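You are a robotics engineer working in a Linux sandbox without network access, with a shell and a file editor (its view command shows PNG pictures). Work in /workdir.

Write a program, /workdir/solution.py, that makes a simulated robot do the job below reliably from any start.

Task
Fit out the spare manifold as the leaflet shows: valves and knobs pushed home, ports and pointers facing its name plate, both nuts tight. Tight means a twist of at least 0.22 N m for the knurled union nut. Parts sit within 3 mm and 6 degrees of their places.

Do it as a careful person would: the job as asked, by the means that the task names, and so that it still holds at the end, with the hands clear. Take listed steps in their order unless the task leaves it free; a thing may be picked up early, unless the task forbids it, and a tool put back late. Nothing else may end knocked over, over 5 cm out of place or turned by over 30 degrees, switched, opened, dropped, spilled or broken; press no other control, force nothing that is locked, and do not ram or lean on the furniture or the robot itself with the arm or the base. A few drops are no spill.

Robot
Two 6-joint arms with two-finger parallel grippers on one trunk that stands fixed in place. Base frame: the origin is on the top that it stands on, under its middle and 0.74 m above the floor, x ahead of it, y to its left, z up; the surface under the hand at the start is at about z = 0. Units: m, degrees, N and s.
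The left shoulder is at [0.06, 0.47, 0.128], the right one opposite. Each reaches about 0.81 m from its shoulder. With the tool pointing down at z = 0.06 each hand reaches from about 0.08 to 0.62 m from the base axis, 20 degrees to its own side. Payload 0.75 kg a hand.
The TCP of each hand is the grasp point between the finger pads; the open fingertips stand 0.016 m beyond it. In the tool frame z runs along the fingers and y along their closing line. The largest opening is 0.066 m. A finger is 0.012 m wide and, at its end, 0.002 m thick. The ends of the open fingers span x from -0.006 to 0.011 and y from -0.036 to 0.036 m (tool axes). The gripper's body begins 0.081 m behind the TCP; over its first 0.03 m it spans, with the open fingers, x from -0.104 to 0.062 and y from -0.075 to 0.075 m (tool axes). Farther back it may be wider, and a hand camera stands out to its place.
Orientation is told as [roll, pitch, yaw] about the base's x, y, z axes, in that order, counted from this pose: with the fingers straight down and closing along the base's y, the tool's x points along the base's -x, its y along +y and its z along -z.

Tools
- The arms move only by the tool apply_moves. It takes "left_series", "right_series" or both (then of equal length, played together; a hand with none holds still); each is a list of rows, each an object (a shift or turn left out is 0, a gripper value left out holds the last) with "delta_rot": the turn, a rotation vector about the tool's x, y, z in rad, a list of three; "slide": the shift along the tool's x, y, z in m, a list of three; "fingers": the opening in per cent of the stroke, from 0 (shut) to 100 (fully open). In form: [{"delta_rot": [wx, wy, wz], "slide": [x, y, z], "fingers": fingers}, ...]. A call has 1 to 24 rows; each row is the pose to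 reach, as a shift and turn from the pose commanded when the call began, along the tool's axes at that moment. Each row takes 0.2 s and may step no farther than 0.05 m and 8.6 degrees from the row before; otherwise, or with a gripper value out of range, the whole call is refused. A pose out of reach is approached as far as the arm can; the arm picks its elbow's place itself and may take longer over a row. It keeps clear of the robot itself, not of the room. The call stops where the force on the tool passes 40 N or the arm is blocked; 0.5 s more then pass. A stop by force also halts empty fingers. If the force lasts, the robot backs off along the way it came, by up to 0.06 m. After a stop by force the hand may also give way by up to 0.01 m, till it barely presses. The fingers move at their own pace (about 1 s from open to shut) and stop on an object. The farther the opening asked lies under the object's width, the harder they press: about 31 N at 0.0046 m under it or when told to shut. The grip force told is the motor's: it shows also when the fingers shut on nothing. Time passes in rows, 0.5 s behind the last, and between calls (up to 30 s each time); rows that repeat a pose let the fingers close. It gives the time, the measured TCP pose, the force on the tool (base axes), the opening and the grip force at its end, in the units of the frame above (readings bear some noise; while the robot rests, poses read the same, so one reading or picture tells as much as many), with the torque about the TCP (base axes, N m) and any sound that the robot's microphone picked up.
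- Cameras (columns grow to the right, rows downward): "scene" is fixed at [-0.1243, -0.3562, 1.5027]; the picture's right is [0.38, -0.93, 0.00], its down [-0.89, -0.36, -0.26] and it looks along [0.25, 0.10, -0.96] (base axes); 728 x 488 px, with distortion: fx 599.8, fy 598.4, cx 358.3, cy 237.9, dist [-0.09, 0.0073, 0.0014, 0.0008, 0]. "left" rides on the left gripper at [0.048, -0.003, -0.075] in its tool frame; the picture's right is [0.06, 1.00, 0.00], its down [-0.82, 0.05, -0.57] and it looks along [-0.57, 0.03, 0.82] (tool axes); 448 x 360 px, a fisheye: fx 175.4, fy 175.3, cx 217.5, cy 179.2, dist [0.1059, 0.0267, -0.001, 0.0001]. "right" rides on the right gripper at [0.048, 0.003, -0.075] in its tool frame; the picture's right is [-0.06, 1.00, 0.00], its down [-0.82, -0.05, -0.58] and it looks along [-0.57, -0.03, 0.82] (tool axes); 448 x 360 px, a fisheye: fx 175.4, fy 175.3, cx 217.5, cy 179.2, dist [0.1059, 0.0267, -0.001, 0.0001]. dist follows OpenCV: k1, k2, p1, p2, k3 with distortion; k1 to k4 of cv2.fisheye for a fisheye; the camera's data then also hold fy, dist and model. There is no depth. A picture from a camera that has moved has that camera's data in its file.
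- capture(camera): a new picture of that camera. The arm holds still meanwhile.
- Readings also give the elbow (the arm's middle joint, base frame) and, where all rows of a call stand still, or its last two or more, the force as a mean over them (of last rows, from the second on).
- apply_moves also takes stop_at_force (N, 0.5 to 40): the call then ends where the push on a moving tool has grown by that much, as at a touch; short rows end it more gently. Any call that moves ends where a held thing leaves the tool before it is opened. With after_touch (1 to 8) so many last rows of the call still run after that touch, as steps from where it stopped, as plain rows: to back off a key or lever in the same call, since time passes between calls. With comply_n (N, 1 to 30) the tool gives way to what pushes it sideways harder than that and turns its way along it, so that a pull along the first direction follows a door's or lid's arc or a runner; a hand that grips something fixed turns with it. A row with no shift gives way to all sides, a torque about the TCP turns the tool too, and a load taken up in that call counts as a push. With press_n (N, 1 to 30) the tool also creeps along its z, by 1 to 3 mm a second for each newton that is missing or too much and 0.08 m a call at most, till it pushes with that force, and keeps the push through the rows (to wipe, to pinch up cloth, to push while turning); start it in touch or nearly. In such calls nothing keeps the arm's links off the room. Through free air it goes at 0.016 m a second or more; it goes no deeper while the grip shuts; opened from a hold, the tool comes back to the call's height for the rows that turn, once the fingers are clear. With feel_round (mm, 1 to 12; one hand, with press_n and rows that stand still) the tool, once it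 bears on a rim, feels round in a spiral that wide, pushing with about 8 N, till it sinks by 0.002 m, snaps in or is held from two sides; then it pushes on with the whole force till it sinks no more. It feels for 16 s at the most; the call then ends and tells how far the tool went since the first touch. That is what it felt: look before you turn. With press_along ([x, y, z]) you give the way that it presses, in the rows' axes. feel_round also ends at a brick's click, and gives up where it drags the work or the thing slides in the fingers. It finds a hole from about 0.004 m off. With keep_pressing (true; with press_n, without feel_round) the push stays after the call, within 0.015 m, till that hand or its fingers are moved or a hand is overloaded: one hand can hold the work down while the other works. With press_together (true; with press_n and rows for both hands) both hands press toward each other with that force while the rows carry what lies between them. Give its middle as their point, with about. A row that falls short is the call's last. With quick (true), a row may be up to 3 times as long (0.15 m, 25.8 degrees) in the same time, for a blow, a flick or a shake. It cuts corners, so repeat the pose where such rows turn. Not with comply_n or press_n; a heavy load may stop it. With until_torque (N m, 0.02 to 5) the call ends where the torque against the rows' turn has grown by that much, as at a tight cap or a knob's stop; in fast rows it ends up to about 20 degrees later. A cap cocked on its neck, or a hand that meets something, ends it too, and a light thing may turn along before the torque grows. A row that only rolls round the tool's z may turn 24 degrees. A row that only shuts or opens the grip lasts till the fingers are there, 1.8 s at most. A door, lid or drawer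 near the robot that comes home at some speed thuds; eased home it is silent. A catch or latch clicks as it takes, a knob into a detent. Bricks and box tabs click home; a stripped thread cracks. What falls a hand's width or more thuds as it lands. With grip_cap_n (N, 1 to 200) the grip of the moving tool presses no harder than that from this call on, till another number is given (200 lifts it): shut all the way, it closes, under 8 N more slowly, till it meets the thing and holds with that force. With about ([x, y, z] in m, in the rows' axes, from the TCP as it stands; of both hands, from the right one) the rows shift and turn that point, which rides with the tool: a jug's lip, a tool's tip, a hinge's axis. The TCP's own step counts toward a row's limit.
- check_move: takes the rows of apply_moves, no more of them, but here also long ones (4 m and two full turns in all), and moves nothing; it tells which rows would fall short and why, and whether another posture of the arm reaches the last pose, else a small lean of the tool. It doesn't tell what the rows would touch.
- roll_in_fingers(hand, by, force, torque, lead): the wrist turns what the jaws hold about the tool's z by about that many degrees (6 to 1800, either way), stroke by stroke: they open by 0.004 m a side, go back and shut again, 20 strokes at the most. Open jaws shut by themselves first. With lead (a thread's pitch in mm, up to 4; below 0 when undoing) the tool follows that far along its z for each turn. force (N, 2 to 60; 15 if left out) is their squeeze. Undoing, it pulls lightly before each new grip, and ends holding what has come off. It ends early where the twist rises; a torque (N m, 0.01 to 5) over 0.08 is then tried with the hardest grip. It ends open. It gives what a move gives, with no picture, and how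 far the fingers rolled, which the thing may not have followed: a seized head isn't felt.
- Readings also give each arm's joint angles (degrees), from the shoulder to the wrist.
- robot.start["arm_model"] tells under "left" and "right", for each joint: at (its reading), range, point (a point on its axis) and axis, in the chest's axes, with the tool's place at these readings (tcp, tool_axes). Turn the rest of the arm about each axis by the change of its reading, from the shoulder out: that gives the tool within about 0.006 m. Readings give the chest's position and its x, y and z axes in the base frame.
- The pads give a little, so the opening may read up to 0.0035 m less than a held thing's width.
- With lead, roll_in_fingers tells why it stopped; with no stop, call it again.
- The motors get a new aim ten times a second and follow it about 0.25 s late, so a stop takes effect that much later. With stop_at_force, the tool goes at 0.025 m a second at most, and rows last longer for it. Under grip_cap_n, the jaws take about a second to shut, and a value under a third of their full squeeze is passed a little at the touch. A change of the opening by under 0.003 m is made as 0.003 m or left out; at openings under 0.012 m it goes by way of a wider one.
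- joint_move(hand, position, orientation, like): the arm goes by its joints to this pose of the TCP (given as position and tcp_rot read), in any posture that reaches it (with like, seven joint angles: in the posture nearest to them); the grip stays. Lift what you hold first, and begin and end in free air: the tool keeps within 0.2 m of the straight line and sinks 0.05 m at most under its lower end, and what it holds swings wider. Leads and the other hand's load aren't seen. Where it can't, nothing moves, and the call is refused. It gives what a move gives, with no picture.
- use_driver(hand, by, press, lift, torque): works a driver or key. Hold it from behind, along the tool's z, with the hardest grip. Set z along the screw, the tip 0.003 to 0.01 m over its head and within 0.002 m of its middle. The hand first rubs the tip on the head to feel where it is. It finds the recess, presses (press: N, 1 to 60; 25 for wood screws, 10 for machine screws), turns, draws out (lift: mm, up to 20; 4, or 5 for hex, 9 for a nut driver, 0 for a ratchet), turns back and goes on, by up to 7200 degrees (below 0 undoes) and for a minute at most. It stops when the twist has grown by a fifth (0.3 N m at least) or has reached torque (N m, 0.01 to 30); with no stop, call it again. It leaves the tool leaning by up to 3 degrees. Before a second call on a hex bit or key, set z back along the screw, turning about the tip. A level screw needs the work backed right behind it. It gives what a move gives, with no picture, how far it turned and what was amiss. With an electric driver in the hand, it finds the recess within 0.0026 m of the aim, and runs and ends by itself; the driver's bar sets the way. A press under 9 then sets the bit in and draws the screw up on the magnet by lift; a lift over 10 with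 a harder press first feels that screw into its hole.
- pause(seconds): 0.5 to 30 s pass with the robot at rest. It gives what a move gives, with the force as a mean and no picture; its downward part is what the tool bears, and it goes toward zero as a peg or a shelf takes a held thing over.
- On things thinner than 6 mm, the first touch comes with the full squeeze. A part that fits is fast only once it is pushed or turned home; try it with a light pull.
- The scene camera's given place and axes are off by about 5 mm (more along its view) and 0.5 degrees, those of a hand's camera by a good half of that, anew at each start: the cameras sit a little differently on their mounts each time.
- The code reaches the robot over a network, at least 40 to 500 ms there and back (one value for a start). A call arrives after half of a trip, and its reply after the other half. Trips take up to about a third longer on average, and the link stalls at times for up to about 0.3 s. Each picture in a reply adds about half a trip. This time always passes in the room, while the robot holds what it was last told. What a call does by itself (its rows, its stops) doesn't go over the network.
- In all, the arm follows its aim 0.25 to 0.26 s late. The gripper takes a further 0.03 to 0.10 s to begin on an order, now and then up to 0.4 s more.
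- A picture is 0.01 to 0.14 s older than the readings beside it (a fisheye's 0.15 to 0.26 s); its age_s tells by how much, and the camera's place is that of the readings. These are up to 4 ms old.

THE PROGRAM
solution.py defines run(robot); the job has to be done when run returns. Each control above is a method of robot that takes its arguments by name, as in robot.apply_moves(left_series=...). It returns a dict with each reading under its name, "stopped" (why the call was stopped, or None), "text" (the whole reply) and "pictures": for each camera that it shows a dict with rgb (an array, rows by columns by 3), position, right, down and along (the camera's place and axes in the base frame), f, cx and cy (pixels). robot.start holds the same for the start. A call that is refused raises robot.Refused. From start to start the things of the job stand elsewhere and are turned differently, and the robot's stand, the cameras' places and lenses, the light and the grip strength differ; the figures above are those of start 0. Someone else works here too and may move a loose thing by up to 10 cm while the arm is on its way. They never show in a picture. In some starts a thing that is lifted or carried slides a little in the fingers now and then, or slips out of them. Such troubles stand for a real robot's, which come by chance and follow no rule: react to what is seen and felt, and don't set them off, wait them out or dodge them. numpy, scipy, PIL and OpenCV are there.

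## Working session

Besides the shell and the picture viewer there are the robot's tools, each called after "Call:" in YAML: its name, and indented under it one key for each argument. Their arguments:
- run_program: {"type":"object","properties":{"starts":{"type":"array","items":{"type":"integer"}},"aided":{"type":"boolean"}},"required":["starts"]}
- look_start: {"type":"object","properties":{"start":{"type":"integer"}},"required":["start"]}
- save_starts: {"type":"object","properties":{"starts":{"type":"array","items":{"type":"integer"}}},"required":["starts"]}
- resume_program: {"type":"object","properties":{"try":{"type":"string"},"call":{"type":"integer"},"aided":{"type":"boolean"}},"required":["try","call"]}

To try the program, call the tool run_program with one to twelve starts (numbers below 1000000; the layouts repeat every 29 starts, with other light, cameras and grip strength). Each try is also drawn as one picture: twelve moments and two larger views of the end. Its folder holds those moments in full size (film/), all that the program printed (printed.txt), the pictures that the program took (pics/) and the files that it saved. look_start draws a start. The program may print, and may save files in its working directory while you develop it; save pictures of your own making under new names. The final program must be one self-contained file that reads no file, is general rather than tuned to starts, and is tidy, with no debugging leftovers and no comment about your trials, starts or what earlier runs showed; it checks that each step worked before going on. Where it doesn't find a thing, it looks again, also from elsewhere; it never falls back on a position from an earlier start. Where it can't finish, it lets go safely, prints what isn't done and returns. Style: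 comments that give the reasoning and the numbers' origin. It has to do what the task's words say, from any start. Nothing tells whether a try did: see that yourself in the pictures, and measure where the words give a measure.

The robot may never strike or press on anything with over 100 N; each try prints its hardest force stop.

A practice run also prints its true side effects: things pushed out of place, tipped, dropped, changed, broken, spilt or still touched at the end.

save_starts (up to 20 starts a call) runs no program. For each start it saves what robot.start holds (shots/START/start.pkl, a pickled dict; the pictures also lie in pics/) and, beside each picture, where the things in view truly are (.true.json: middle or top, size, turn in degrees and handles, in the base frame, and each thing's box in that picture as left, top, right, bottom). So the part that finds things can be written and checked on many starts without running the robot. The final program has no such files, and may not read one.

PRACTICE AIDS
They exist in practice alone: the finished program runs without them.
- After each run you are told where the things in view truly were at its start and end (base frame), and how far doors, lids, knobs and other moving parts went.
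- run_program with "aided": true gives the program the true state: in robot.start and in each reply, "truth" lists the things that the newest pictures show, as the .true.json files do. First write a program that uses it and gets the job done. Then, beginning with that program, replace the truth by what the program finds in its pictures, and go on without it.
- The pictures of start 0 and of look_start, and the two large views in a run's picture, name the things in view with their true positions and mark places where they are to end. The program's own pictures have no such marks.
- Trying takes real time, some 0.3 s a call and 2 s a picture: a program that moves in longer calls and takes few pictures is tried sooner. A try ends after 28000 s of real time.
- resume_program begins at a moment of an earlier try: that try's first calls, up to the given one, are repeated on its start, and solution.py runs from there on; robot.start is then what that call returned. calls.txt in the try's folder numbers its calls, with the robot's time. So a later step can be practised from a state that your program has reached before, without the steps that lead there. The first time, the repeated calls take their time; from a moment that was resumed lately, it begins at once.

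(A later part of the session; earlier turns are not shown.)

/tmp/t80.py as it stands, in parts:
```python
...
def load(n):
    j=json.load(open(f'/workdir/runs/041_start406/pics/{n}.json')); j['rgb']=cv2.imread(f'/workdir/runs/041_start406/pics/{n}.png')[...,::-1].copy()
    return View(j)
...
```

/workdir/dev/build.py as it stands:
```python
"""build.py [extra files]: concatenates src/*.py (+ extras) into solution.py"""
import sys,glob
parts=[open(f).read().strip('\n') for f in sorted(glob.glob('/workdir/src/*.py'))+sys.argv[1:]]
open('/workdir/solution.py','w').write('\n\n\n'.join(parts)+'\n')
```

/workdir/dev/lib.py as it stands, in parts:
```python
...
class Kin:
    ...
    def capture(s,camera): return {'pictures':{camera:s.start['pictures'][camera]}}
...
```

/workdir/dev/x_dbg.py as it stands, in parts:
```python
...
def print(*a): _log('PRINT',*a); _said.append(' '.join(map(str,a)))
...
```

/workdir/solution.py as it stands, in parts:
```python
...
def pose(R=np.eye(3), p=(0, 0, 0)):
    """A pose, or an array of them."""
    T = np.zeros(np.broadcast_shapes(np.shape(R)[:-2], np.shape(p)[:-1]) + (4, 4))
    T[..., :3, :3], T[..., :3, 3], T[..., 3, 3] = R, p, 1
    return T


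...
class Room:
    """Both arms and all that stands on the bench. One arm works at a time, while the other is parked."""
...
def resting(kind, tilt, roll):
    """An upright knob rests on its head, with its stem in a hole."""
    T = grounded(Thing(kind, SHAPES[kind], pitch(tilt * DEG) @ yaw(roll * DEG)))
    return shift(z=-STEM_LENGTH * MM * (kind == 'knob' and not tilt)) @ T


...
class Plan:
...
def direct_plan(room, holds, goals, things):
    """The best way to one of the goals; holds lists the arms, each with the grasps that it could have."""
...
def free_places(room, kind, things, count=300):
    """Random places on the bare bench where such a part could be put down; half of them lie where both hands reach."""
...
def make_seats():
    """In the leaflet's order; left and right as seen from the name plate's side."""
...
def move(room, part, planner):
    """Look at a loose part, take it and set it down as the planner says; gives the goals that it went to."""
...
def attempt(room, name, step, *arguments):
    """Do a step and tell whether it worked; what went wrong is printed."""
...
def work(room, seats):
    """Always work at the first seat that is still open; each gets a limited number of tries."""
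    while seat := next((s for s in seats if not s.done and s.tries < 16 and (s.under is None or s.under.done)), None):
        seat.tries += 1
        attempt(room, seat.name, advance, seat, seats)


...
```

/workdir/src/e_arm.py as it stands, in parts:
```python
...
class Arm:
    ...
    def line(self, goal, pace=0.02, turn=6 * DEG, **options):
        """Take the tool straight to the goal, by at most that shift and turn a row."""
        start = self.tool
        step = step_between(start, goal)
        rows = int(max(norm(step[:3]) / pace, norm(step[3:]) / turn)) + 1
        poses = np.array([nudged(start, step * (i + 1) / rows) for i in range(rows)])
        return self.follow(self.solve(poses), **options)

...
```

```bash
cd /workdir; cat > dev/x_stand.py <<'E'
def run(robot):
    room, seats = Room(robot), make_seats()
    attempt(room, 'Survey', take_stock)
    for kind, tilt, roll, n in (('valve', 180, 0, 3), ('knob', 180, 0, 1)):
        for part in [p for p in room.parts if p.kind == kind][:n]:
            def stand(room):
                move(room, part, lambda holds, things: direct_plan(room, holds, free_places(room, kind, things, [(resting(kind, tilt, roll), 0)]), things))
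            print('stand', kind, attempt(room, 'stand', stand), np.round(part.middle, 3), round(part.pose[2, 2], 2))
            for arm in room.arms:
                if arm.load: attempt(room, 'aside', put_aside, arm, seats[6 if kind == 'valve' else 10])
    real, n = plan_for, [0]
    def forced(room, kind, holds, goals, things):
        plan = real(room, kind, holds, goals, things)
        if plan.goals is not goals:
            n[0] += 1
            if n[0] in (1, 4): plan = Plan()
        print('plan', kind, round(plan.cost, 1), plan.goals is goals)
        return plan
    globals()['plan_for'] = forced
    work(room, seats[6:])
    attempt(room, 'Winding up', wind_up)
    print([s.name for s in seats[6:] if not s.done])
E
python dev/build.py; cp solution.py old/final_v3.py; python dev/build.py dev/x_stand.py; tail -3 solution.py
```

```text
    work(room, seats[6:])
    attempt(room, 'Winding up', wind_up)
    print([s.name for s in seats[6:] if not s.done])
```

Call:
run_program:
  starts: [410,412,413]
  aided: true

```text
start 410: the program ran to its end; ended at 1061 s after 635 calls; force stops 0; side effects: none; picture: runs/043_start410/film.png
truly, at the start (base frame, m): centring ring middle [0.383, 0.153, 0.006], turned -52.0 degrees; hose nipple middle [0.579, 0.261, 0.02], turned 98.0 degrees; centring ring middle [0.298, 0.269, 0.012], turned 50.0 degrees; blanking plug middle [0.06, 0.203, 0.02], turned -105.0 degrees; manifold y valve middle [0.207, -0.353, 0.018], turned 169.0 degrees; cream stem knob middle [0.362, 0.397, 0.012], turned 30.0 degrees; manifold y valve middle [0.346, -0.275, 0.021], turned -102.0 degrees; cream stem knob middle [0.366, -0.024, 0.012], turned -94.0 degrees; manifold y valve middle [0.294, -0.464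, 0.015], turned 154.0 degrees; cream stem knob middle [0.443, 0.051, 0.012], turned -41.0 degrees; manifold y valve middle [0.205, -0.105, 0.016], turned 174.0 degrees; cream stem knob middle [0.177, 0.146, 0.012], turned -53.0 degrees; knurled union nut middle [0.23, 0.001, 0.017], turned -28.0 degrees; knurled union nut middle [0.449, 0.154, 0.013], turned 41.0 degrees; fittings board middle [0.335, 0.27, 0.015], turned -90.0 degrees; valve board middle [0.341, -0.326, 0.011], turned -85.0 degrees
truly, at the end (base frame, m): centring ring middle [0.383, 0.153, 0.006], turned -52.0 degrees; hose nipple middle [0.579, 0.261, 0.02], turned 98.0 degrees; centring ring middle [0.298, 0.269, 0.012], turned 50.0 degrees; blanking plug middle [0.06, 0.203, 0.02], turned -105.0 degrees; manifold y valve middle [0.261, 0.076, 0.105], turned -90.0 degrees; cream stem knob middle [0.274, 0.076, 0.143], turned -90.0 degrees; manifold y valve middle [0.261, -0.116, 0.105], turned -90.0 degrees; cream stem knob middle [0.274, -0.116, 0.143], turned -90.0 degrees; manifold y valve middle [0.261, -0.05, 0.105], turned -95.0 degrees; cream stem knob middle [0.274, -0.051, 0.143], turned -90.0 degrees; manifold y valve middle [0.261, 0.012, 0.105], turned -90.0 degrees; cream stem knob middle [0.274, 0.012, 0.143], turned -89.0 degrees; knurled union nut middle [0.23, 0.001, 0.017], turned -28.0 degrees; knurled union nut middle [0.449, 0.154, 0.013], turned 41.0 degrees; black thumb nut middle [0.285, 0.506, 0.124], turned -90.0 degrees; red clamp bar middle [0.285, 0.55, 0.109], turned -90.0 degrees
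stand valve True [-0.193 -0.281  0.039] -1.0
stand valve True [-0.162  0.055  0.015] 0.0
stand valve True [-0.082 -0.322  0.039] -1.0
stand knob True [-0.188  0.152  0.011] 0.0
plan valve 2.1 True
plan valve 2.3 True
valve 2: the right arm was stopped on its way
valve 2: a valve slipped out of the fingers
plan valve 2.6 True
plan valve inf False
plan valve 4.7 False
plan valve 1.8 True
plan valve 6.5 False
plan valve 1.2 True
plan knob 2.4 True
plan knob 3.1 True
plan knob 4.9 True
plan knob inf False
plan knob 1.3 True
[]

start 412: the program ran to its end; ended at 1122 s after 621 calls; force stops 0; side effects: none; picture: runs/043_start412/film.png
truly, at the start (base frame, m): centring ring middle [0.346, 0.364, 0.006], turned -158.0 degrees; hose nipple middle [0.467, 0.039, 0.02], turned -85.0 degrees; centring ring middle [0.388, 0.033, 0.006], turned -145.0 degrees; blanking plug middle [0.209, 0.154, 0.01], turned -100.0 degrees; manifold y valve middle [0.329, -0.276, 0.018], turned 74.0 degrees; cream stem knob middle [0.446, 0.156, 0.012], turned 46.0 degrees; manifold y valve middle [0.175, -0.17, 0.015], turned -39.0 degrees; cream stem knob middle [0.172, 0.3, 0.012], turned -41.0 degrees; manifold y valve middle [0.141, -0.037, 0.015], turned 83.0 degrees; cream stem knob middle [0.376, -0.091, 0.012], turned -174.0 degrees; manifold y valve middle [0.11, -0.34, 0.015], turned -145.0 degrees; cream stem knob middle [0.215, 0.046, 0.012], turned 1.0 degrees; knurled union nut middle [0.06, 0.156, 0.013], turned -127.0 degrees; knurled union nut middle [0.265, 0.326, 0.019], turned -3.0 degrees; black thumb nut middle [0.285, 0.506, 0.124], turned -90.0 degrees; fittings board middle [0.335, 0.27, 0.015], turned -90.0 degrees
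truly, at the end (base frame, m): centring ring middle [0.346, 0.364, 0.006], turned -158.0 degrees; hose nipple middle [0.467, 0.039, 0.02], turned -85.0 degrees; centring ring middle [0.388, 0.033, 0.006], turned -145.0 degrees; blanking plug middle [0.209, 0.154, 0.01], turned -100.0 degrees; manifold y valve middle [0.261, 0.012, 0.105], turned -90.0 degrees; cream stem knob middle [0.274, -0.116, 0.143], turned -90.0 degrees; manifold y valve middle [0.261, -0.116, 0.105], turned -90.0 degrees; cream stem knob middle [0.274, 0.076, 0.143], turned -91.0 degrees; manifold y valve middle [0.261, 0.077, 0.105], turned -92.0 degrees; cream stem knob middle [0.274, 0.013, 0.143], turned -91.0 degrees; manifold y valve middle [0.261, -0.052, 0.105], turned -90.0 degrees; cream stem knob middle [0.274, -0.051, 0.143], turned -91.0 degrees; knurled union nut middle [0.06, 0.156, 0.013], turned -127.0 degrees; knurled union nut middle [0.265, 0.326, 0.019], turned -3.0 degrees; black thumb nut middle [0.285, 0.506, 0.124], turned -90.0 degrees; red clamp bar middle [0.285, 0.55, 0.109], turned -90.0 degrees
stand valve True [-0.166 -0.245  0.015] 0.0
stand valve True [ 0.139 -0.179  0.039] -1.0
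stand valve True [-0.199 -0.085  0.015] 0.0
stand knob True [-0.175  0.138  0.021] -1.0
plan valve 2.5 True
plan valve 1.7 True
plan valve 1.6 True
plan valve inf False
plan valve 4.7 False
plan valve 1.8 True
plan knob 2.7 True
plan knob 3.1 True
plan knob 7.3 False
plan knob 3.3 True
knob 3: the knob 3 did not go home
plan knob inf False
plan knob 2.9 True
[]

start 413: the program ran to its end; ended at 1269 s after 689 calls; force stops 0; side effects: none; picture: runs/043_start413/film.png
truly, at the start (base frame, m): centring ring middle [0.369, -0.038, 0.006], turned -166.0 degrees; hose nipple middle [0.156, 0.053, 0.02], turned -61.0 degrees; centring ring middle [0.152, 0.291, 0.006], turned -79.0 degrees; blanking plug middle [0.103, 0.074, 0.02], turned 51.0 degrees; manifold y valve middle [0.112, -0.046, 0.015], turned -97.0 degrees; cream stem knob middle [0.427, 0.37, 0.012], turned 11.0 degrees; manifold y valve middle [0.366, -0.434, 0.021], turned -118.0 degrees; cream stem knob middle [0.367, -0.09, 0.012], turned 43.0 degrees; manifold y valve middle [0.424, -0.26, 0.02], turned 53.0 degrees; cream stem knob middle [0.444, -0.051, 0.012], turned -90.0 degrees; manifold y valve middle [0.127, -0.186, 0.015], turned 0.0 degrees; cream stem knob middle [0.456, 0.192, 0.012], turned -143.0 degrees; knurled union nut middle [0.608, 0.245, 0.013], turned -24.0 degrees; knurled union nut middle [0.457, 0.084, 0.013], turned -159.0 degrees; fittings board middle [0.339, 0.282, 0.015], turned -90.0 degrees; leaflet middle [0.611, -0.015, 0.133], turned -89.0 degrees
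truly, at the end (base frame, m): centring ring middle [0.369, -0.038, 0.006], turned -166.0 degrees; hose nipple middle [0.156, 0.053, 0.02], turned -61.0 degrees; centring ring middle [0.152, 0.291, 0.006], turned -79.0 degrees; blanking plug middle [0.103, 0.074, 0.02], turned 51.0 degrees; manifold y valve middle [0.261, -0.116, 0.105], turned -90.0 degrees; cream stem knob middle [0.274, -0.116, 0.143], turned -91.0 degrees; manifold y valve middle [0.261, 0.076, 0.105], turned -88.0 degrees; cream stem knob middle [0.273, 0.012, 0.143], turned -90.0 degrees; manifold y valve middle [0.261, -0.052, 0.105], turned -91.0 degrees; cream stem knob middle [0.274, 0.076, 0.143], turned -92.0 degrees; manifold y valve middle [0.261, 0.012, 0.105], turned -90.0 degrees; cream stem knob middle [0.274, -0.052, 0.143], turned -90.0 degrees; knurled union nut middle [0.608, 0.245, 0.013], turned -24.0 degrees; knurled union nut middle [0.457, 0.084, 0.013], turned -159.0 degrees; black thumb nut middle [0.285, 0.506, 0.124], turned -90.0 degrees; red clamp bar middle [0.285, 0.55, 0.109], turned -90.0 degrees
stand valve True [-0.182  0.232  0.039] -1.0
stand valve True [-0.167 -0.121  0.039] -1.0
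stand valve True [-0.042 -0.411  0.039] -1.0
stand knob True [0.141 0.062 0.011] 0.0
plan valve 1.9 True
plan valve inf False
plan valve 4.9 False
plan valve 2.0 True
plan valve 4.5 False
plan valve 1.6 True
valve 3: the valve sits in the fingers so that it cannot be set down there
plan valve 1.6 True
plan valve inf False
plan valve 4.1 False
plan valve 1.2 True
plan knob 2.0 True
plan knob 2.3 True
plan knob 4.2 True
plan knob 4.9 False
plan knob 1.8 True
[]
```

```bash
cd /workdir; python dev/build.py; cmp solution.py old/final_v3.py && rm -rf old/src_v3 && cp -r src old/src_v3; md5sum solution.py; awk 'length>150' solution.py; grep -c "print(" solution.py
```

```text
42594f14fedeed6d943d63de1ae87c9e  solution.py
2
```

Call:
run_program:
  starts: [414,415,416,417,418,419,420]

```text
start 414: the program ran to its end; ended at 1396 s after 833 calls; force stops 0; side effects: none; picture: runs/044_start414/film.png
truly, at the start (base frame, m): centring ring middle [0.189, 0.142, 0.006], turned 134.0 degrees; hose nipple middle [0.072, 0.13, 0.02], turned 103.0 degrees; centring ring middle [0.183, -0.028, 0.006], turned 154.0 degrees; blanking plug middle [0.359, 0.039, 0.01], turned 59.0 degrees; manifold y valve middle [0.19, -0.286, 0.019], turned 146.0 degrees; cream stem knob middle [0.549, 0.271, 0.012], turned -176.0 degrees; manifold y valve middle [0.124, -0.16, 0.015], turned -19.0 degrees; cream stem knob middle [0.439, 0.411, 0.012], turned 142.0 degrees; manifold y valve middle [0.436, 0.004, 0.015], turned 8.0 degrees; cream stem knob middle [0.12, 0.239, 0.012], turned 142.0 degrees; manifold y valve middle [0.446, -0.136, 0.015], turned 86.0 degrees; cream stem knob middle [0.432, 0.286, 0.028], turned -105.0 degrees; knurled union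 nut middle [0.473, 0.132, 0.013], turned 35.0 degrees; knurled union nut middle [0.392, 0.143, 0.013], turned 27.0 degrees; fittings board middle [0.344, 0.253, 0.015], turned -90.0 degrees; new cartridge middle [0.275, 0.4, 0.028], turned -90.0 degrees
truly, at the end (base frame, m): hose nipple middle [0.28, 0.142, 0.114], turned 158.0 degrees; blanking plug middle [0.281, -0.182, 0.114], turned 59.0 degrees; manifold y valve middle [0.261, 0.076, 0.105], turned -89.0 degrees; cream stem knob middle [0.274, -0.116, 0.143], turned -90.0 degrees; manifold y valve middle [0.261, -0.116, 0.105], turned -90.0 degrees; cream stem knob middle [0.274, 0.012, 0.143], turned -90.0 degrees; manifold y valve middle [0.261, -0.052, 0.105], turned -90.0 degrees; cream stem knob middle [0.274, -0.052, 0.143], turned -90.0 degrees; manifold y valve middle [0.261, 0.012, 0.105], turned -90.0 degrees; cream stem knob middle [0.274, 0.076, 0.143], turned -89.0 degrees; knurled union nut middle [0.28, -0.182, 0.092], turned -143.0 degrees; knurled union nut middle [0.28, 0.142, 0.092], turned -16.0 degrees; black thumb nut middle [0.285, 0.506, 0.124], turned -90.0 degrees; red clamp bar middle [0.285, 0.55, 0.109], turned -90.0 degrees; black thumb nut middle [0.285, 0.594, 0.124], turned -90.0 degrees; clear trap hood middle [0.285, 0.55, 0.068], turned -90.0 degrees
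valve 2: the valve sits in the fingers so that it cannot be set down there
The manifold is fitted out.

start 415: the program ran to its end; ended at 1537 s after 923 calls; force stops 0; side effects: none; picture: runs/044_start415/film.png
truly, at the start (base frame, m): centring ring middle [0.437, 0.365, 0.006], turned -17.0 degrees; hose nipple middle [0.196, 0.243, 0.023], turned 82.0 degrees; centring ring middle [0.423, 0.023, 0.006], turned -75.0 degrees; blanking plug middle [0.198, 0.01, 0.02], turned 110.0 degrees; manifold y valve middle [0.106, -0.061, 0.015], turned 118.0 degrees; cream stem knob middle [0.075, 0.214, 0.012], turned -55.0 degrees; manifold y valve middle [0.108, -0.255, 0.015], turned -113.0 degrees; cream stem knob middle [0.488, 0.288, 0.02], turned 41.0 degrees; manifold y valve middle [0.416, -0.09, 0.015], turned 154.0 degrees; cream stem knob middle [0.108, 0.32, 0.012], turned -5.0 degrees; manifold y valve middle [0.32, -0.458, 0.019], turned -114.0 degrees; cream stem knob middle [0.08, 0.065, 0.013], turned 68.0 degrees; knurled union nut middle [0.443, 0.156, 0.013], turned 89.0 degrees; knurled union nut middle [0.336, 0.001, 0.016], turned -62.0 degrees; fittings board middle [0.335, 0.27, 0.015], turned -90.0 degrees; new cartridge middle [0.275, 0.4, 0.028], turned -90.0 degrees
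truly, at the end (base frame, m): hose nipple middle [0.28, 0.142, 0.114], turned -160.0 degrees; blanking plug middle [0.281, -0.181, 0.114], turned 155.0 degrees; manifold y valve middle [0.261, 0.076, 0.105], turned -90.0 degrees; cream stem knob middle [0.274, 0.012, 0.143], turned -91.0 degrees; manifold y valve middle [0.261, -0.116, 0.105], turned -90.0 degrees; cream stem knob middle [0.274, -0.052, 0.143], turned -90.0 degrees; manifold y valve middle [0.261, 0.013, 0.105], turned -92.0 degrees; cream stem knob middle [0.274, 0.075, 0.143], turned -90.0 degrees; manifold y valve middle [0.261, -0.052, 0.105], turned -91.0 degrees; cream stem knob middle [0.274, -0.116, 0.143], turned -91.0 degrees; knurled union nut middle [0.28, 0.142, 0.092], turned 13.0 degrees; knurled union nut middle [0.28, -0.182, 0.092], turned -177.0 degrees; black thumb nut middle [0.285, 0.506, 0.124], turned -90.0 degrees; red clamp bar middle [0.285, 0.55, 0.109], turned -90.0 degrees; black thumb nut middle [0.285, 0.594, 0.124], turned -90.0 degrees; clear trap hood middle [0.285, 0.55, 0.068], turned -90.0 degrees
right centring ring: the fingers met something
valve 4: a valve was not where it had been seen
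The manifold is fitted out.

start 416: the program ran to its end; ended at 1529 s after 803 calls; force stops 0; side effects: none; picture: runs/044_start416/film.png
truly, at the start (base frame, m): centring ring middle [0.108, 0.197, 0.006], turned -89.0 degrees; hose nipple middle [0.385, -0.002, 0.02], turned 96.0 degrees; centring ring middle [0.374, -0.06, 0.006], turned 146.0 degrees; blanking plug middle [0.429, 0.06, 0.02], turned 113.0 degrees; manifold y valve middle [0.152, -0.341, 0.015], turned 147.0 degrees; cream stem knob middle [0.101, 0.244, 0.012], turned -74.0 degrees; manifold y valve middle [0.466, -0.213, 0.015], turned 102.0 degrees; cream stem knob middle [0.357, 0.077, 0.012], turned 12.0 degrees; manifold y valve middle [0.45, -0.316, 0.021], turned -99.0 degrees; cream stem knob middle [0.257, 0.309, 0.018], turned 49.0 degrees; manifold y valve middle [0.356, -0.256, 0.019], turned 84.0 degrees; cream stem knob middle [0.406, 0.423, 0.012], turned -54.0 degrees; knurled union nut middle [0.437, 0.138, 0.013], turned -131.0 degrees; knurled union nut middle [0.235, 0.211, 0.018], turned 85.0 degrees; fittings board middle [0.343, 0.268, 0.015], turned -96.0 degrees; new cartridge middle [0.275, 0.4, 0.028], turned -90.0 degrees
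truly, at the end (base frame, m): hose nipple middle [0.28, 0.142, 0.114], turned 108.0 degrees; blanking plug middle [0.28, -0.182, 0.114], turned 112.0 degrees; manifold y valve middle [0.261, -0.115, 0.105], turned -92.0 degrees; cream stem knob middle [0.274, -0.053, 0.143], turned -89.0 degrees; manifold y valve middle [0.261, -0.052, 0.105], turned -89.0 degrees; cream stem knob middle [0.274, -0.116, 0.143], turned -90.0 degrees; manifold y valve middle [0.261, 0.076, 0.105], turned -89.0 degrees; cream stem knob middle [0.274, 0.012, 0.143], turned -90.0 degrees; manifold y valve middle [0.261, 0.012, 0.105], turned -89.0 degrees; cream stem knob middle [0.273, 0.076, 0.143], turned -90.0 degrees; knurled union nut middle [0.28, -0.182, 0.092], turned -83.0 degrees; knurled union nut middle [0.28, 0.142, 0.092], turned 176.0 degrees; black thumb nut middle [0.285, 0.506, 0.124], turned -90.0 degrees; red clamp bar middle [0.285, 0.55, 0.109], turned -90.0 degrees; black thumb nut middle [0.285, 0.594, 0.124], turned -90.0 degrees; clear trap hood middle [0.285, 0.55, 0.068], turned -90.0 degrees
blanking plug: a plug was not where it had been seen
The manifold is fitted out.

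start 417: the program ran to its end; ended at 2558 s after 1527 calls; force stops 0; side effects: none; picture: runs/044_start417/film.png
truly, at the start (base frame, m): centring ring middle [0.519, 0.268, 0.006], turned -136.0 degrees; hose nipple middle [0.412, 0.101, 0.02], turned -23.0 degrees; centring ring middle [0.386, 0.049, 0.006], turned -30.0 degrees; blanking plug middle [0.171, 0.325, 0.02], turned -1.0 degrees; manifold y valve middle [0.174, -0.347, 0.019], turned -166.0 degrees; cream stem knob middle [0.466, 0.006, 0.012], turned -18.0 degrees; manifold y valve middle [0.175, -0.134, 0.015], turned 113.0 degrees; cream stem knob middle [0.386, -0.065, 0.012], turned 64.0 degrees; manifold y valve middle [0.426, -0.219, 0.015], turned -106.0 degrees; cream stem knob middle [0.468, 0.083, 0.012], turned 162.0 degrees; manifold y valve middle [0.211, -0.222, 0.017], turned -129.0 degrees; cream stem knob middle [0.199, -0.026, 0.013], turned -87.0 degrees; knurled union nut middle [0.439, 0.174, 0.013], turned -9.0 degrees; knurled union nut middle [0.428, 0.409, 0.013], turned -125.0 degrees; black thumb nut middle [0.285, 0.506, 0.124], turned -90.0 degrees; new cartridge middle [0.275, 0.4, 0.028], turned -90.0 degrees
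truly, at the end (base frame, m): hose nipple middle [0.28, 0.141, 0.114], turned -87.0 degrees; blanking plug middle [0.281, -0.182, 0.114], turned -81.0 degrees; manifold y valve middle [0.261, -0.116, 0.105], turned -90.0 degrees; cream stem knob middle [0.274, 0.012, 0.143], turned -92.0 degrees; manifold y valve middle [0.261, 0.012, 0.105], turned -91.0 degrees; cream stem knob middle [0.274, 0.076, 0.143], turned -91.0 degrees; manifold y valve middle [0.261, -0.051, 0.105], turned -93.0 degrees; cream stem knob middle [0.274, -0.117, 0.143], turned -91.0 degrees; manifold y valve middle [0.261, 0.076, 0.105], turned -89.0 degrees; cream stem knob middle [0.274, -0.052, 0.143], turned -92.0 degrees; knurled union nut middle [0.28, 0.142, 0.092], turned 36.0 degrees; knurled union nut middle [0.28, -0.182, 0.092], turned -89.0 degrees; black thumb nut middle [0.285, 0.506, 0.124], turned -90.0 degrees; red clamp bar middle [0.285, 0.55, 0.109], turned -90.0 degrees; black thumb nut middle [0.285, 0.594, 0.124], turned -90.0 degrees; clear trap hood middle [0.285, 0.55, 0.068], turned -90.0 degrees
left union nut: a nut slipped out of the fingers
left union nut: the left union nut does not sit right
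left union nut: the left union nut does not sit right
left union nut: the nut did not go down into its place
right union nut: the nut did not go down into its place
right union nut: the nut did not go down into its place
right union nut: the right union nut does not sit right
right union nut: the right union nut does not sit right
right union nut: the nut did not go down into its place
The manifold is fitted out.

start 418: the program ran to its end; ended at 1347 s after 825 calls; force stops 0; side effects: none; picture: runs/044_start418/film.png
truly, at the start (base frame, m): centring ring middle [0.227, -0.041, 0.007], turned 99.0 degrees; hose nipple middle [0.127, 0.098, 0.02], turned -21.0 degrees; centring ring middle [0.416, -0.016, 0.006], turned 11.0 degrees; blanking plug middle [0.171, -0.234, 0.02], turned 59.0 degrees; manifold y valve middle [0.406, -0.107, 0.015], turned 142.0 degrees; cream stem knob middle [0.484, 0.287, 0.012], turned -11.0 degrees; manifold y valve middle [0.402, -0.256, 0.015], turned -67.0 degrees; cream stem knob middle [0.131, -0.001, 0.012], turned 7.0 degrees; manifold y valve middle [0.424, -0.571, 0.015], turned -6.0 degrees; cream stem knob middle [0.337, 0.253, 0.012], turned -114.0 degrees; manifold y valve middle [0.318, -0.399, 0.021], turned 66.0 degrees; cream stem knob middle [0.457, 0.059, 0.013], turned 168.0 degrees; knurled union nut middle [0.136, 0.272, 0.013], turned -23.0 degrees; knurled union nut middle [0.158, -0.081, 0.013], turned 176.0 degrees; fittings board middle [0.335, 0.17, 0.015], turned -90.0 degrees; leaflet middle [0.614, -0.11, 0.133], turned -90.0 degrees
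truly, at the end (base frame, m): hose nipple middle [0.28, 0.043, 0.114], turned -51.0 degrees; blanking plug middle [0.28, -0.282, 0.114], turned 133.0 degrees; manifold y valve middle [0.261, -0.024, 0.105], turned -91.0 degrees; cream stem knob middle [0.273, -0.024, 0.143], turned -90.0 degrees; manifold y valve middle [0.261, -0.216, 0.105], turned -90.0 degrees; cream stem knob middle [0.274, -0.088, 0.143], turned -91.0 degrees; manifold y valve middle [0.261, -0.152, 0.105], turned -89.0 degrees; cream stem knob middle [0.273, -0.215, 0.143], turned -91.0 degrees; manifold y valve middle [0.261, -0.087, 0.105], turned -93.0 degrees; cream stem knob middle [0.273, -0.152, 0.143], turned -90.0 degrees; knurled union nut middle [0.28, 0.042, 0.092], turned -32.0 degrees; knurled union nut middle [0.28, -0.282, 0.092], turned 102.0 degrees; black thumb nut middle [0.285, 0.494, 0.124], turned -90.0 degrees; black thumb nut middle [0.285, 0.406, 0.124], turned -90.0 degrees; red clamp bar middle [0.285, 0.45, 0.109], turned -90.0 degrees; clear trap hood middle [0.285, 0.45, 0.068], turned -90.0 degrees
knob 3: the knob 3 did not go home
The manifold is fitted out.

start 419: the program ran to its end; ended at 1824 s after 861 calls; force stops 1, the hardest at 40 N; side effects: none; picture: runs/044_start419/film.png
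truly, at the start (base frame, m): centring ring middle [0.157, 0.078, 0.006], turned 174.0 degrees; hose nipple middle [0.425, 0.408, 0.02], turned -39.0 degrees; centring ring middle [0.108, 0.073, 0.006], turned -133.0 degrees; blanking plug middle [0.286, 0.337, 0.023], turned 25.0 degrees; manifold y valve middle [0.453, -0.198, 0.015], turned 160.0 degrees; cream stem knob middle [0.37, 0.393, 0.012], turned 37.0 degrees; manifold y valve middle [0.267, -0.469, 0.016], turned -126.0 degrees; cream stem knob middle [0.383, -0.083, 0.012], turned 88.0 degrees; manifold y valve middle [0.141, -0.037, 0.015], turned 82.0 degrees; cream stem knob middle [0.398, 0.004, 0.012], turned -64.0 degrees; manifold y valve middle [0.157, -0.172, 0.015], turned -85.0 degrees; cream stem knob middle [0.098, 0.172, 0.013], turned -17.0 degrees; knurled union nut middle [0.434, 0.088, 0.013], turned 41.0 degrees; knurled union nut middle [0.434, 0.156, 0.013], turned -175.0 degrees; valve board middle [0.293, -0.355, 0.011], turned -94.0 degrees; fittings board middle [0.331, 0.263, 0.015], turned -87.0 degrees
truly, at the end (base frame, m): hose nipple middle [0.279, 0.143, 0.114], turned -118.0 degrees; blanking plug middle [0.28, -0.181, 0.114], turned -157.0 degrees; manifold y valve middle [0.261, -0.116, 0.105], turned -90.0 degrees; cream stem knob middle [0.273, 0.077, 0.143], turned -90.0 degrees; manifold y valve middle [0.261, -0.052, 0.105], turned -89.0 degrees; cream stem knob middle [0.274, 0.013, 0.143], turned -89.0 degrees; manifold y valve middle [0.261, 0.013, 0.105], turned -90.0 degrees; cream stem knob middle [0.273, -0.051, 0.143], turned -89.0 degrees; manifold y valve middle [0.261, 0.077, 0.105], turned -91.0 degrees; cream stem knob middle [0.273, -0.115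, 0.143], turned -92.0 degrees; knurled union nut middle [0.28, -0.182, 0.092], turned 73.0 degrees; knurled union nut middle [0.28, 0.142, 0.092], turned 4.0 degrees; black thumb nut middle [0.285, 0.506, 0.124], turned -90.0 degrees; red clamp bar middle [0.285, 0.55, 0.109], turned -90.0 degrees; black thumb nut middle [0.285, 0.594, 0.124], turned -90.0 degrees; clear trap hood middle [0.285, 0.55, 0.068], turned -90.0 degrees
right centring ring: a ring was not where it had been seen
knob 1: the left arm was stopped on its way
knob 3: the knob 3 did not go home
knob 4: the knob 4 did not go home
The manifold is fitted out.

start 420: the program ran to its end; ended at 1490 s after 932 calls; force stops 0; side effects: none; picture: runs/044_start420/film.png
truly, at the start (base frame, m): centring ring middle [0.122, -0.013, 0.006], turned 89.0 degrees; hose nipple middle [0.401, 0.359, 0.02], turned -14.0 degrees; centring ring middle [0.426, -0.042, 0.006], turned -134.0 degrees; blanking plug middle [0.453, 0.116, 0.02], turned -44.0 degrees; manifold y valve middle [0.392, -0.11, 0.015], turned 92.0 degrees; cream stem knob middle [0.374, 0.17, 0.012], turned 151.0 degrees; manifold y valve middle [0.403, -0.449, 0.016], turned -80.0 degrees; cream stem knob middle [0.33, 0.042, 0.018], turned -89.0 degrees; manifold y valve middle [0.054, -0.19, 0.015], turned -55.0 degrees; cream stem knob middle [0.119, 0.1, 0.012], turned -147.0 degrees; manifold y valve middle [0.418, -0.221, 0.016], turned 28.0 degrees; cream stem knob middle [0.417, 0.052, 0.012], turned 106.0 degrees; knurled union nut middle [0.089, 0.241, 0.013], turned 179.0 degrees; knurled union nut middle [0.153, -0.094, 0.013], turned 30.0 degrees; fittings board middle [0.335, 0.27, 0.015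], turned -90.0 degrees; valve board middle [0.335, -0.335, 0.011], turned -90.0 degrees
truly, at the end (base frame, m): hose nipple middle [0.281, 0.142, 0.114], turned 45.0 degrees; blanking plug middle [0.28, -0.182, 0.114], turned -165.0 degrees; manifold y valve middle [0.261, 0.076, 0.105], turned -91.0 degrees; cream stem knob middle [0.273, 0.012, 0.143], turned -89.0 degrees; manifold y valve middle [0.261, -0.052, 0.105], turned -89.0 degrees; cream stem knob middle [0.274, -0.116, 0.143], turned -91.0 degrees; manifold y valve middle [0.261, 0.012, 0.105], turned -90.0 degrees; cream stem knob middle [0.274, 0.076, 0.143], turned -89.0 degrees; manifold y valve middle [0.261, -0.116, 0.105], turned -90.0 degrees; cream stem knob middle [0.273, -0.052, 0.143], turned -89.0 degrees; knurled union nut middle [0.28, 0.142, 0.092], turned -154.0 degrees; knurled union nut middle [0.28, -0.182, 0.092], turned -45.0 degrees; black thumb nut middle [0.285, 0.506, 0.124], turned -90.0 degrees; red clamp bar middle [0.285, 0.55, 0.109], turned -90.0 degrees; black thumb nut middle [0.285, 0.594, 0.124], turned -90.0 degrees; clear trap hood middle [0.285, 0.55, 0.068], turned -90.0 degrees
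knob 1: the fingers met something
The manifold is fitted out.
```

```bash
cd /workdir; cat runs/044_start419/printed.txt; grep -v "apply_moves$\|capture$" runs/044_start419/calls.txt | head; grep -n -i "stop\|force" runs/044_start419/calls.txt | head; awk '{t=$2; if (t-p>25) print $1,p,t; p=t}' runs/044_start419/calls.txt | tr '\n' ';'; echo; ls runs/044_start419/pics/*.png | xargs -n1 basename | sort -n | awk -F_ '$1>590 && $1<760' | tr '\n' ' ' | sed 's/.png//g; s/_left/L/g; s/_right/R/g'
```

```text
right centring ring: a ring was not where it had been seen
knob 1: the left arm was stopped on its way
knob 3: the knob 3 did not go home
knob 4: the knob 4 did not go home
The manifold is fitted out.
1 2.2 s joint_move
2 4.4 s joint_move
3 5.8 s pause
264 606.0 s joint_move
362 836.4 s joint_move
400 905.0 s joint_move
417 939.2 s joint_move
475 1058.1 s joint_move
526 1154.9 s joint_move
576 1243.4 s joint_move
55 106.3 141.3;
591R 594R 598R 605R 609R 612R 619R 621R 623R 630R 633R 638L 640L 646L 649L 652L 661L 665L 667L 674L 676L 678L 684L 687L 690R 692R 700R 704R 708R 715R 717R 721L 727L 730L 732L 736R 745R 749R 753R 
```

```bash
cd /workdir; python - <<'E'
import cv2,numpy as np
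ims=[cv2.putText(cv2.resize(cv2.imread('/workdir/runs/044_start419/pics/%s.png'%n),None,fx=.7,fy=.7,interpolation=cv2.INTER_AREA),n,(3,14),0,.5,(0,0,255)) for n in '633_right 638_left 640_left 646_left 649_left 652_left 661_left 665_left'.split()]
cv2.imwrite('/tmp/a.png',np.vstack([np.hstack(ims[:4]),np.hstack(ims[4:])]))
E
for n in 638 640 646 649 652; do python -c "
import json;j=json.load(open('runs/044_start419/pics/${n}_left.json'));print($n,j['position'],j['along'],j['right'])"; done; grep -n "def swing_to" -A24 src/e_arm.py; grep -n "def room_at" -A22 src/e_arm.py
```

```text
638 [0.4424, 0.3913, 0.1652] [-0.0227, 0.0427, -0.9988] [-0.0301, 0.9986, 0.0434]
640 [0.3095, 0.3918, 0.1461] [0.555, -0.2842, -0.7818] [0.7414, 0.5951, 0.3101]
646 [0.3225, 0.4035, 0.1429] [0.5537, -0.2883, -0.7812] [0.7415, 0.5975, 0.3052]
649 [0.32, 0.1498, 0.1338] [-0.408, -0.7008, 0.5852] [0.8396, -0.5397, -0.0611]
652 [0.3204, 0.1505, 0.1259] [-0.4061, -0.6993, 0.5883] [0.8392, -0.5403, -0.0628]
303:    def swing_to(self, q, **options):
304-        """Turn all joints evenly to the angles q, at 0.2 m/s at most."""
305-        return self.follow(between(self.q, q, 0.04, 7.5 * DEG)[1:], **options)
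306-
307-    def grip(self, width, **options):
308-        return self.send([self.aim], width, **options)
309-
310-    def jump_to(self, T, **options):
311-        """Command this pose outright, counted from the shoulder as read; unlike rows, that leaves the command known."""
312-        R = T[:3, :3] @ about(1, np.pi)
313-        angles = np.arctan2([R[2, 1], -R[2, 0], R[1, 0]], [R[2, 2], norm(R[:2, 0]), R[0, 0]])
314-        self.link.call('joint_move', hand=self.name, position=(T[:3, 3] + self.shoulder_read).tolist(),
315-                       orientation=(angles / DEG).tolist(), **options)
316-        self.aim, self.adrift = T, False
317-
318-    def anchor(self):
319-        """Make the command known again by commanding the present pose; failing that, a stop has left it at the reading."""
320-        try:
321-            self.jump_to(forward(self.read - friction(self.q)[0]), like=self.reading('joint angles').tolist())
322-        except self.link.robot.Refused:
323-            self.aim, self.adrift = forward(self.read), False
324-
325-
326-def between(a, b, pace, angle):
327-    """Joint angles from a to b, so close that the tool shifts and turns by no more than that between them."""
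201:    def room_at(self, q, width, things, load=None):
202-        """How far the arm at these joint angles, with this load (spheres in tool axes), keeps off the things and itself."""
203-        elbow, wrist, T = links(q)
204-        forearm = wrist[..., None, :] + np.array([0.2, 0.45, 0.7])[:, None] * (elbow - wrist)[..., None, :]
205-        spheres = np.concatenate([placed(T, fingers_at(width)), placed(T, BODY if load is None else np.vstack([BODY, load])),
206-                                  np.concatenate([forearm, np.full(forearm.shape[:-1] + (1,), 0.05)], -1)], -2)
207-        return np.minimum(gaps(placed(self.shoulder, spheres), things).min(-1), self.leeway(q))
208-
209-    # ----- seeing
210-
211-    def cameras(self, read, errors):
212-        """The camera's poses for arrays of readings (second index) and of errors (first index)."""
213-        tools = shift(*(self.shoulder_read + errors[:, None, 6:9]).transpose(2, 0, 1)) @ forward(read + errors[:, None, :6])
214-        return self.base @ tools @ np.array([nudged(self.mount, e[9:]) for e in errors])[:, None]
215-
216-    def place_camera(self, view):
217-        view.pose = self.cameras(view.read[None], self.errors[None])[0, 0]
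218-
219-    def look(self):
220-        """A picture from this hand, with the fingers masked; the arm must have come to rest."""
221-        view = View(self.link.picture(self.name))
222-        view.arm, view.read, view.arms = self, self.read, [self.body(with_hand=False)]
223-        self.local = np.eye(4)
```

View /tmp/a.png

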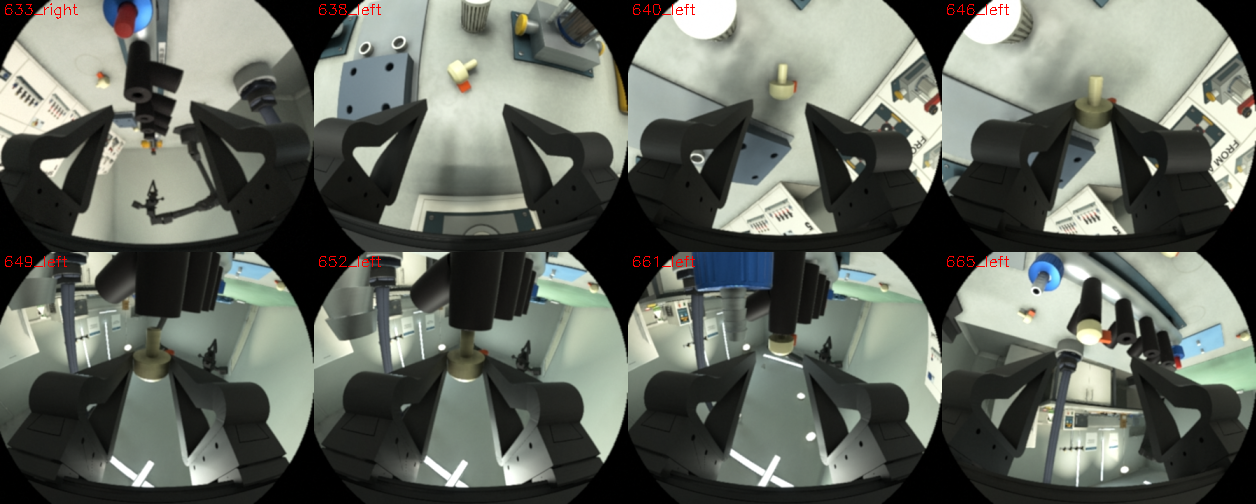

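```bash
cd /workdir; python - <<'E'
import cv2,numpy as np
ims=[cv2.putText(cv2.resize(cv2.imread('/workdir/runs/044_start419/pics/%s.png'%n),None,fx=.6,fy=.6,interpolation=cv2.INTER_AREA),n,(3,14),0,.5,(0,0,255)) for n in '667_left 674_left 676_left 678_left 684_left 687_left'.split()]
cv2.imwrite('/tmp/a.png',np.hstack(ims))
E
for n in 661 665 667 674 676 678 684 687; do python -c "
import json;j=json.load(open('runs/044_start419/pics/${n}_left.json'));print($n,j['position'],j['along'],j['right'])"; done; sed -n 596,660p runs/044_start419/calls.txt | sed 's/ s apply_moves//; s/ s capture/ CAP/' | tr '\n' ';'; grep -n "^BODY" -B3 -A8 src/e_arm.py
```

```text
661 [0.3337, 0.1951, 0.1093] [-0.3442, -0.7253, 0.5962] [0.8849, -0.4628, -0.0522]
665 [0.377, 0.1259, 0.2518] [-0.8098, -0.4794, -0.3381] [0.5235, -0.8507, -0.0474]
667 [0.2658, 0.1212, 0.3048] [0.2137, -0.5214, -0.8262] [0.9314, 0.364, 0.0112]
674 [0.3299, 0.0801, 0.3028] [-0.5715, -0.0115, -0.8205] [0.0444, -0.9989, -0.0169]
676 [0.3297, 0.169, 0.249] [-0.4632, -0.8154, -0.3473] [0.8766, -0.4793, -0.0437]
678 [0.327, 0.0797, 0.3176] [-0.5709, -0.0096, -0.821] [0.0483, -0.9986, -0.0219]
684 [0.3237, 0.0857, 0.3307] [-0.5614, -0.0284, -0.827] [0.0451, -0.999, 0.0037]
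687 [0.276, 0.1836, 0.2483] [0.0167, -0.9376, -0.3474] [0.9991, 0.0289, -0.0297]
596 1283.9 CAP;597 1285.4;598 1286.9;599 1288.5;600 1305.7;601 1322.8;602 1324.3;603 1325.5 s joint_move;604 1327.7;605 1328.2 CAP;606 1330.5;607 1333.7;608 1334.2 CAP;609 1338.2;610 1338.6 CAP;611 1340.3;612 1341.8;613 1343.4;614 1348.5;615 1349.9;616 1352.1;617 1352.5 CAP;618 1356.2;619 1356.8 CAP;620 1360.7;621 1361.2 CAP;622 1363.1;623 1364.3;624 1367.0;625 1369.8;626 1372.0;627 1372.4 CAP;628 1374.0 s joint_move;629 1378.1;630 1378.5 CAP;631 1383.3;632 1386.0;633 1386.5 CAP;634 1391.9;635 1392.4 CAP;636 1393.9;637 1395.1;638 1396.8;639 1398.3;640 1399.7;641 1401.3;642 1403.4;643 1403.9 CAP;644 1407.9;645 1409.6;646 1410.1 CAP;647 1411.9;648 1413.2;649 1414.7;650 1415.1 CAP;651 1416.8;652 1418.1;653 1419.4;654 1421.2;655 1422.5;656 1424.7;657 1425.3 CAP;658 1428.1;659 1428.8 CAP;660 1433.8;16-                           (20, 35, -80), (21, 27, -62), (26, 26, -58), (27, 24, -46), (19.8, 24.5, -38)])
17-PAD_X, TIP_Z = 4.0, 16.4                     # mm; the middle of a fingertip's edge, in tool axes
18-# The gripper's rail (its face is 73 mm behind the TCP), its motor, camera and wrist, as spheres in tool axes, with 4 mm to spare.
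19:BODY = np.array([(x, y, -89, 20) for x in (-12, 12) for y in range(-63, 64, 21)]
20-                + [(x, y, -96, 20) for x in (-89, -65, -40) for y in (-15, 15)]
21-                + [(48, 0, -88, 24), (-70, 0, -125, 37), (0, 0, -130, 50), (0, 0, -170, 47), (0, 0, -200, 47)]) * MM
22-
23-
24-def make_keep_out():
25-    """Round its mast and its arms' feet the robot lets no hand in; these sizes are fitted to what check_move tells.
26-    Within 10 mm of them it may still hold the hand back, which does no harm: the grasp falls short and another is tried."""
27-    shape = Shape(40).lathe([(65, 0), (65, 45), (45, 120), (45, 900)])
```

View /tmp/a.png

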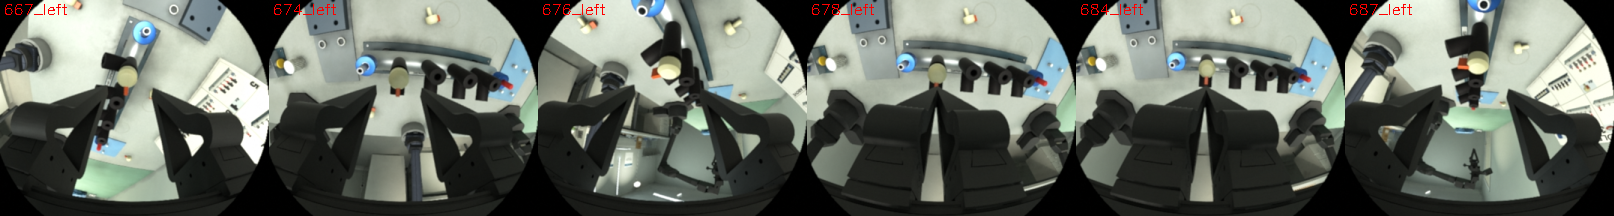

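```bash
cd /workdir; sed -n 568,596p runs/044_start419/calls.txt | sed 's/ s apply_moves//; s/ s capture/ CAP/' | tr '\n' ';'; cat > solution.py <<'E'
def run(robot):
    print(robot.start['text'][:900])
E
```

```text
568 1229.5 CAP;569 1231.3;570 1232.5;571 1233.7;572 1236.5;573 1239.3;574 1241.4;575 1241.9 CAP;576 1243.4 s joint_move;577 1247.6;578 1248.1 CAP;579 1253.3;580 1256.4;581 1258.3 s joint_move;582 1259.6;583 1260.1 CAP;584 1263.9;585 1264.4 CAP;586 1266.0;587 1267.9;588 1269.4;589 1271.8;590 1272.3 CAP;591 1277.8;592 1279.8;593 1280.2 CAP;594 1282.0;595 1283.4;596 1283.9 CAP;
```

Call:
resume_program:
  try: "044_start419"
  call: 606

```text
start 419: the program ran to its end; ended at 1331 s after 0 calls; force stops 1, the hardest at 40 N; side effects: none; picture: runs/045_start419/film.png
truly, at the start (base frame, m): centring ring middle [0.157, 0.078, 0.006], turned 174.0 degrees; hose nipple middle [0.425, 0.408, 0.02], turned -39.0 degrees; centring ring middle [0.108, 0.073, 0.006], turned -133.0 degrees; blanking plug middle [0.286, 0.337, 0.023], turned 25.0 degrees; manifold y valve middle [0.453, -0.198, 0.015], turned 160.0 degrees; cream stem knob middle [0.37, 0.393, 0.012], turned 37.0 degrees; manifold y valve middle [0.267, -0.469, 0.016], turned -126.0 degrees; cream stem knob middle [0.383, -0.083, 0.012], turned 88.0 degrees; manifold y valve middle [0.141, -0.037, 0.015], turned 82.0 degrees; cream stem knob middle [0.398, 0.004, 0.012], turned -64.0 degrees; manifold y valve middle [0.157, -0.172, 0.015], turned -85.0 degrees; cream stem knob middle [0.098, 0.172, 0.013], turned -17.0 degrees; knurled union nut middle [0.434, 0.088, 0.013], turned 41.0 degrees; knurled union nut middle [0.434, 0.156, 0.013], turned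 -175.0 degrees; valve board middle [0.293, -0.355, 0.011], turned -94.0 degrees; fittings board middle [0.331, 0.263, 0.015], turned -87.0 degrees
truly, at the end (base frame, m): centring ring middle [0.28, -0.182, 0.092], turned 144.0 degrees; hose nipple middle [0.279, 0.143, 0.114], turned -118.0 degrees; centring ring middle [0.279, 0.143, 0.092], turned -13.0 degrees; blanking plug middle [0.28, -0.181, 0.114], turned -157.0 degrees; manifold y valve middle [0.261, -0.116, 0.105], turned -90.0 degrees; cream stem knob middle [0.28, 0.069, 0.151], turned 18.0 degrees; manifold y valve middle [0.261, -0.052, 0.105], turned -90.0 degrees; cream stem knob middle [0.467, -0.41, 0.012], turned -158.0 degrees; manifold y valve middle [0.261, 0.012, 0.105], turned -90.0 degrees; cream stem knob middle [0.398, 0.004, 0.012], turned -64.0 degrees; manifold y valve middle [0.26, 0.076, 0.105], turned -91.0 degrees; cream stem knob middle [0.098, 0.172, 0.013], turned -17.0 degrees; knurled union nut middle [0.28, -0.182, 0.092], turned 73.0 degrees; knurled union nut middle [0.28, 0.142, 0.092], turned 4.0 degrees; valve board middle [0.293, -0.355, 0.011], turned -94.0 degrees; leaflet middle [0.62, -0.005, 0.133], turned -90.0 degrees
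t: 1330.5
left_position: [0.3753, 0.0923, 0.3023]
left_tcp_rot: [165.8, -89.1, 77.2]
left_contact_force: [1.3, 0.7, -5.9]
left_ft_torque: [0.01, -0.05, -0.27]
left_width: 0.0655
left_finger_force: 0.0
left_joint angles: [26.2, 21.5, 0.0, 85.2, 90.6, 91.0, -106.9]
left_elbow: [0.2079, 0.3971, 0.3849]
right_position: [0.3034, -0.4634, 0.3019]
right_tcp_rot: [3.0, -1.9, -1.5]
right_contact_force: [-0.6, 0.3, 0.4]
right_ft_torque: [-0.03, 0.01, 0.03]
right_width: 0.0655
right_finger_force: 0.1
right_joint angles: [-0.9, -21.5, 0.0, 97.5, 3.1, 102.0, 1.1]
right_elbow: [0.0059, -0.469, 0.4291]
left joints allow a turn about the tool's z of: [60.0, -280.0]
chest position: [0.0, 0.0, 0.128]
chest axes: [[1.0, 0.0, 0.0], [0.0, 1.0, 0.0], [0.0, 0.0, 1.0]]
stops so far: 1, the hardest at 40 N
```

```bash
cd /workdir; cp old/final_v3.py solution.py
```

```text
(no output)
```

```bash
cd /workdir; cat > solution.py <<'E'
def run(robot):
    print([line for line in robot.start['text'].split('\n') if not line.startswith(('right', 'chest'))])
    robot.capture(camera='scene')
    robot.capture(camera='left')
E
```

```text
(no output)
```

Call:
resume_program:
  try: "044_start419"
  call: 580

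```text
start 419: the program ran to its end; ended at 1258 s after 2 calls; force stops 1, the hardest at 40 N; side effects: none; picture: runs/046_start419/film.png
truly, at the start (base frame, m): centring ring middle [0.157, 0.078, 0.006], turned 174.0 degrees; hose nipple middle [0.425, 0.408, 0.02], turned -39.0 degrees; centring ring middle [0.108, 0.073, 0.006], turned -133.0 degrees; blanking plug middle [0.286, 0.337, 0.023], turned 25.0 degrees; manifold y valve middle [0.453, -0.198, 0.015], turned 160.0 degrees; cream stem knob middle [0.37, 0.393, 0.012], turned 37.0 degrees; manifold y valve middle [0.267, -0.469, 0.016], turned -126.0 degrees; cream stem knob middle [0.383, -0.083, 0.012], turned 88.0 degrees; manifold y valve middle [0.141, -0.037, 0.015], turned 82.0 degrees; cream stem knob middle [0.398, 0.004, 0.012], turned -64.0 degrees; manifold y valve middle [0.157, -0.172, 0.015], turned -85.0 degrees; cream stem knob middle [0.098, 0.172, 0.013], turned -17.0 degrees; knurled union nut middle [0.434, 0.088, 0.013], turned 41.0 degrees; knurled union nut middle [0.434, 0.156, 0.013], turned -175.0 degrees; valve board middle [0.293, -0.355, 0.011], turned -94.0 degrees; fittings board middle [0.331, 0.263, 0.015], turned -87.0 degrees
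truly, at the end (base frame, m): hose nipple middle [0.28, 0.143, 0.114], turned -116.0 degrees; blanking plug middle [0.28, -0.181, 0.114], turned -157.0 degrees; manifold y valve middle [0.261, -0.116, 0.105], turned -90.0 degrees; cream stem knob middle [0.37, 0.393, 0.012], turned 37.0 degrees; manifold y valve middle [0.261, -0.052, 0.105], turned -90.0 degrees; cream stem knob middle [0.467, -0.41, 0.012], turned -158.0 degrees; manifold y valve middle [0.261, 0.012, 0.105], turned -90.0 degrees; cream stem knob middle [0.398, 0.004, 0.012], turned -64.0 degrees; manifold y valve middle [0.261, 0.076, 0.105], turned -89.0 degrees; cream stem knob middle [0.098, 0.172, 0.013], turned -17.0 degrees; knurled union nut middle [0.28, -0.182, 0.092], turned 73.0 degrees; knurled union nut middle [0.28, 0.142, 0.092], turned 4.0 degrees; fittings board middle [0.331, 0.263, 0.015], turned -87.0 degrees; new cartridge middle [0.275, 0.4, 0.028], turned -90.0 degrees; black thumb nut middle [0.285, 0.506, 0.124], turned -90.0 degrees; clear trap hood middle [0.285, 0.55, 0.068], turned -90.0 degrees
['t: 1256.4', 'left_position: [0.4345, 0.3982, 0.0846]', 'left_tcp_rot: [0.5, 35.6, -0.4]', 'left_contact_force: [11.7, -2.3, -2.6]', 'left_ft_torque: [-0.08, -0.19, 0.06]', 'left_width: 0.066', 'left_finger_force: 0.0', 'left_joint angles: [8.6, 33.0, 0.0, 76.5, 4.5, 105.9, 7.9]', 'left_elbow: [0.2709, 0.4381, 0.3469]', "left joints allow a turn about the tool's z of: [180.0, -160.0]", 'stops so far: 1, the hardest at 40 N', 'stopped in row 10 (left hand): the force on the tool passed its limit at 40 N (the readings are from after the stop); the commanded pose is now the measured one']
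```

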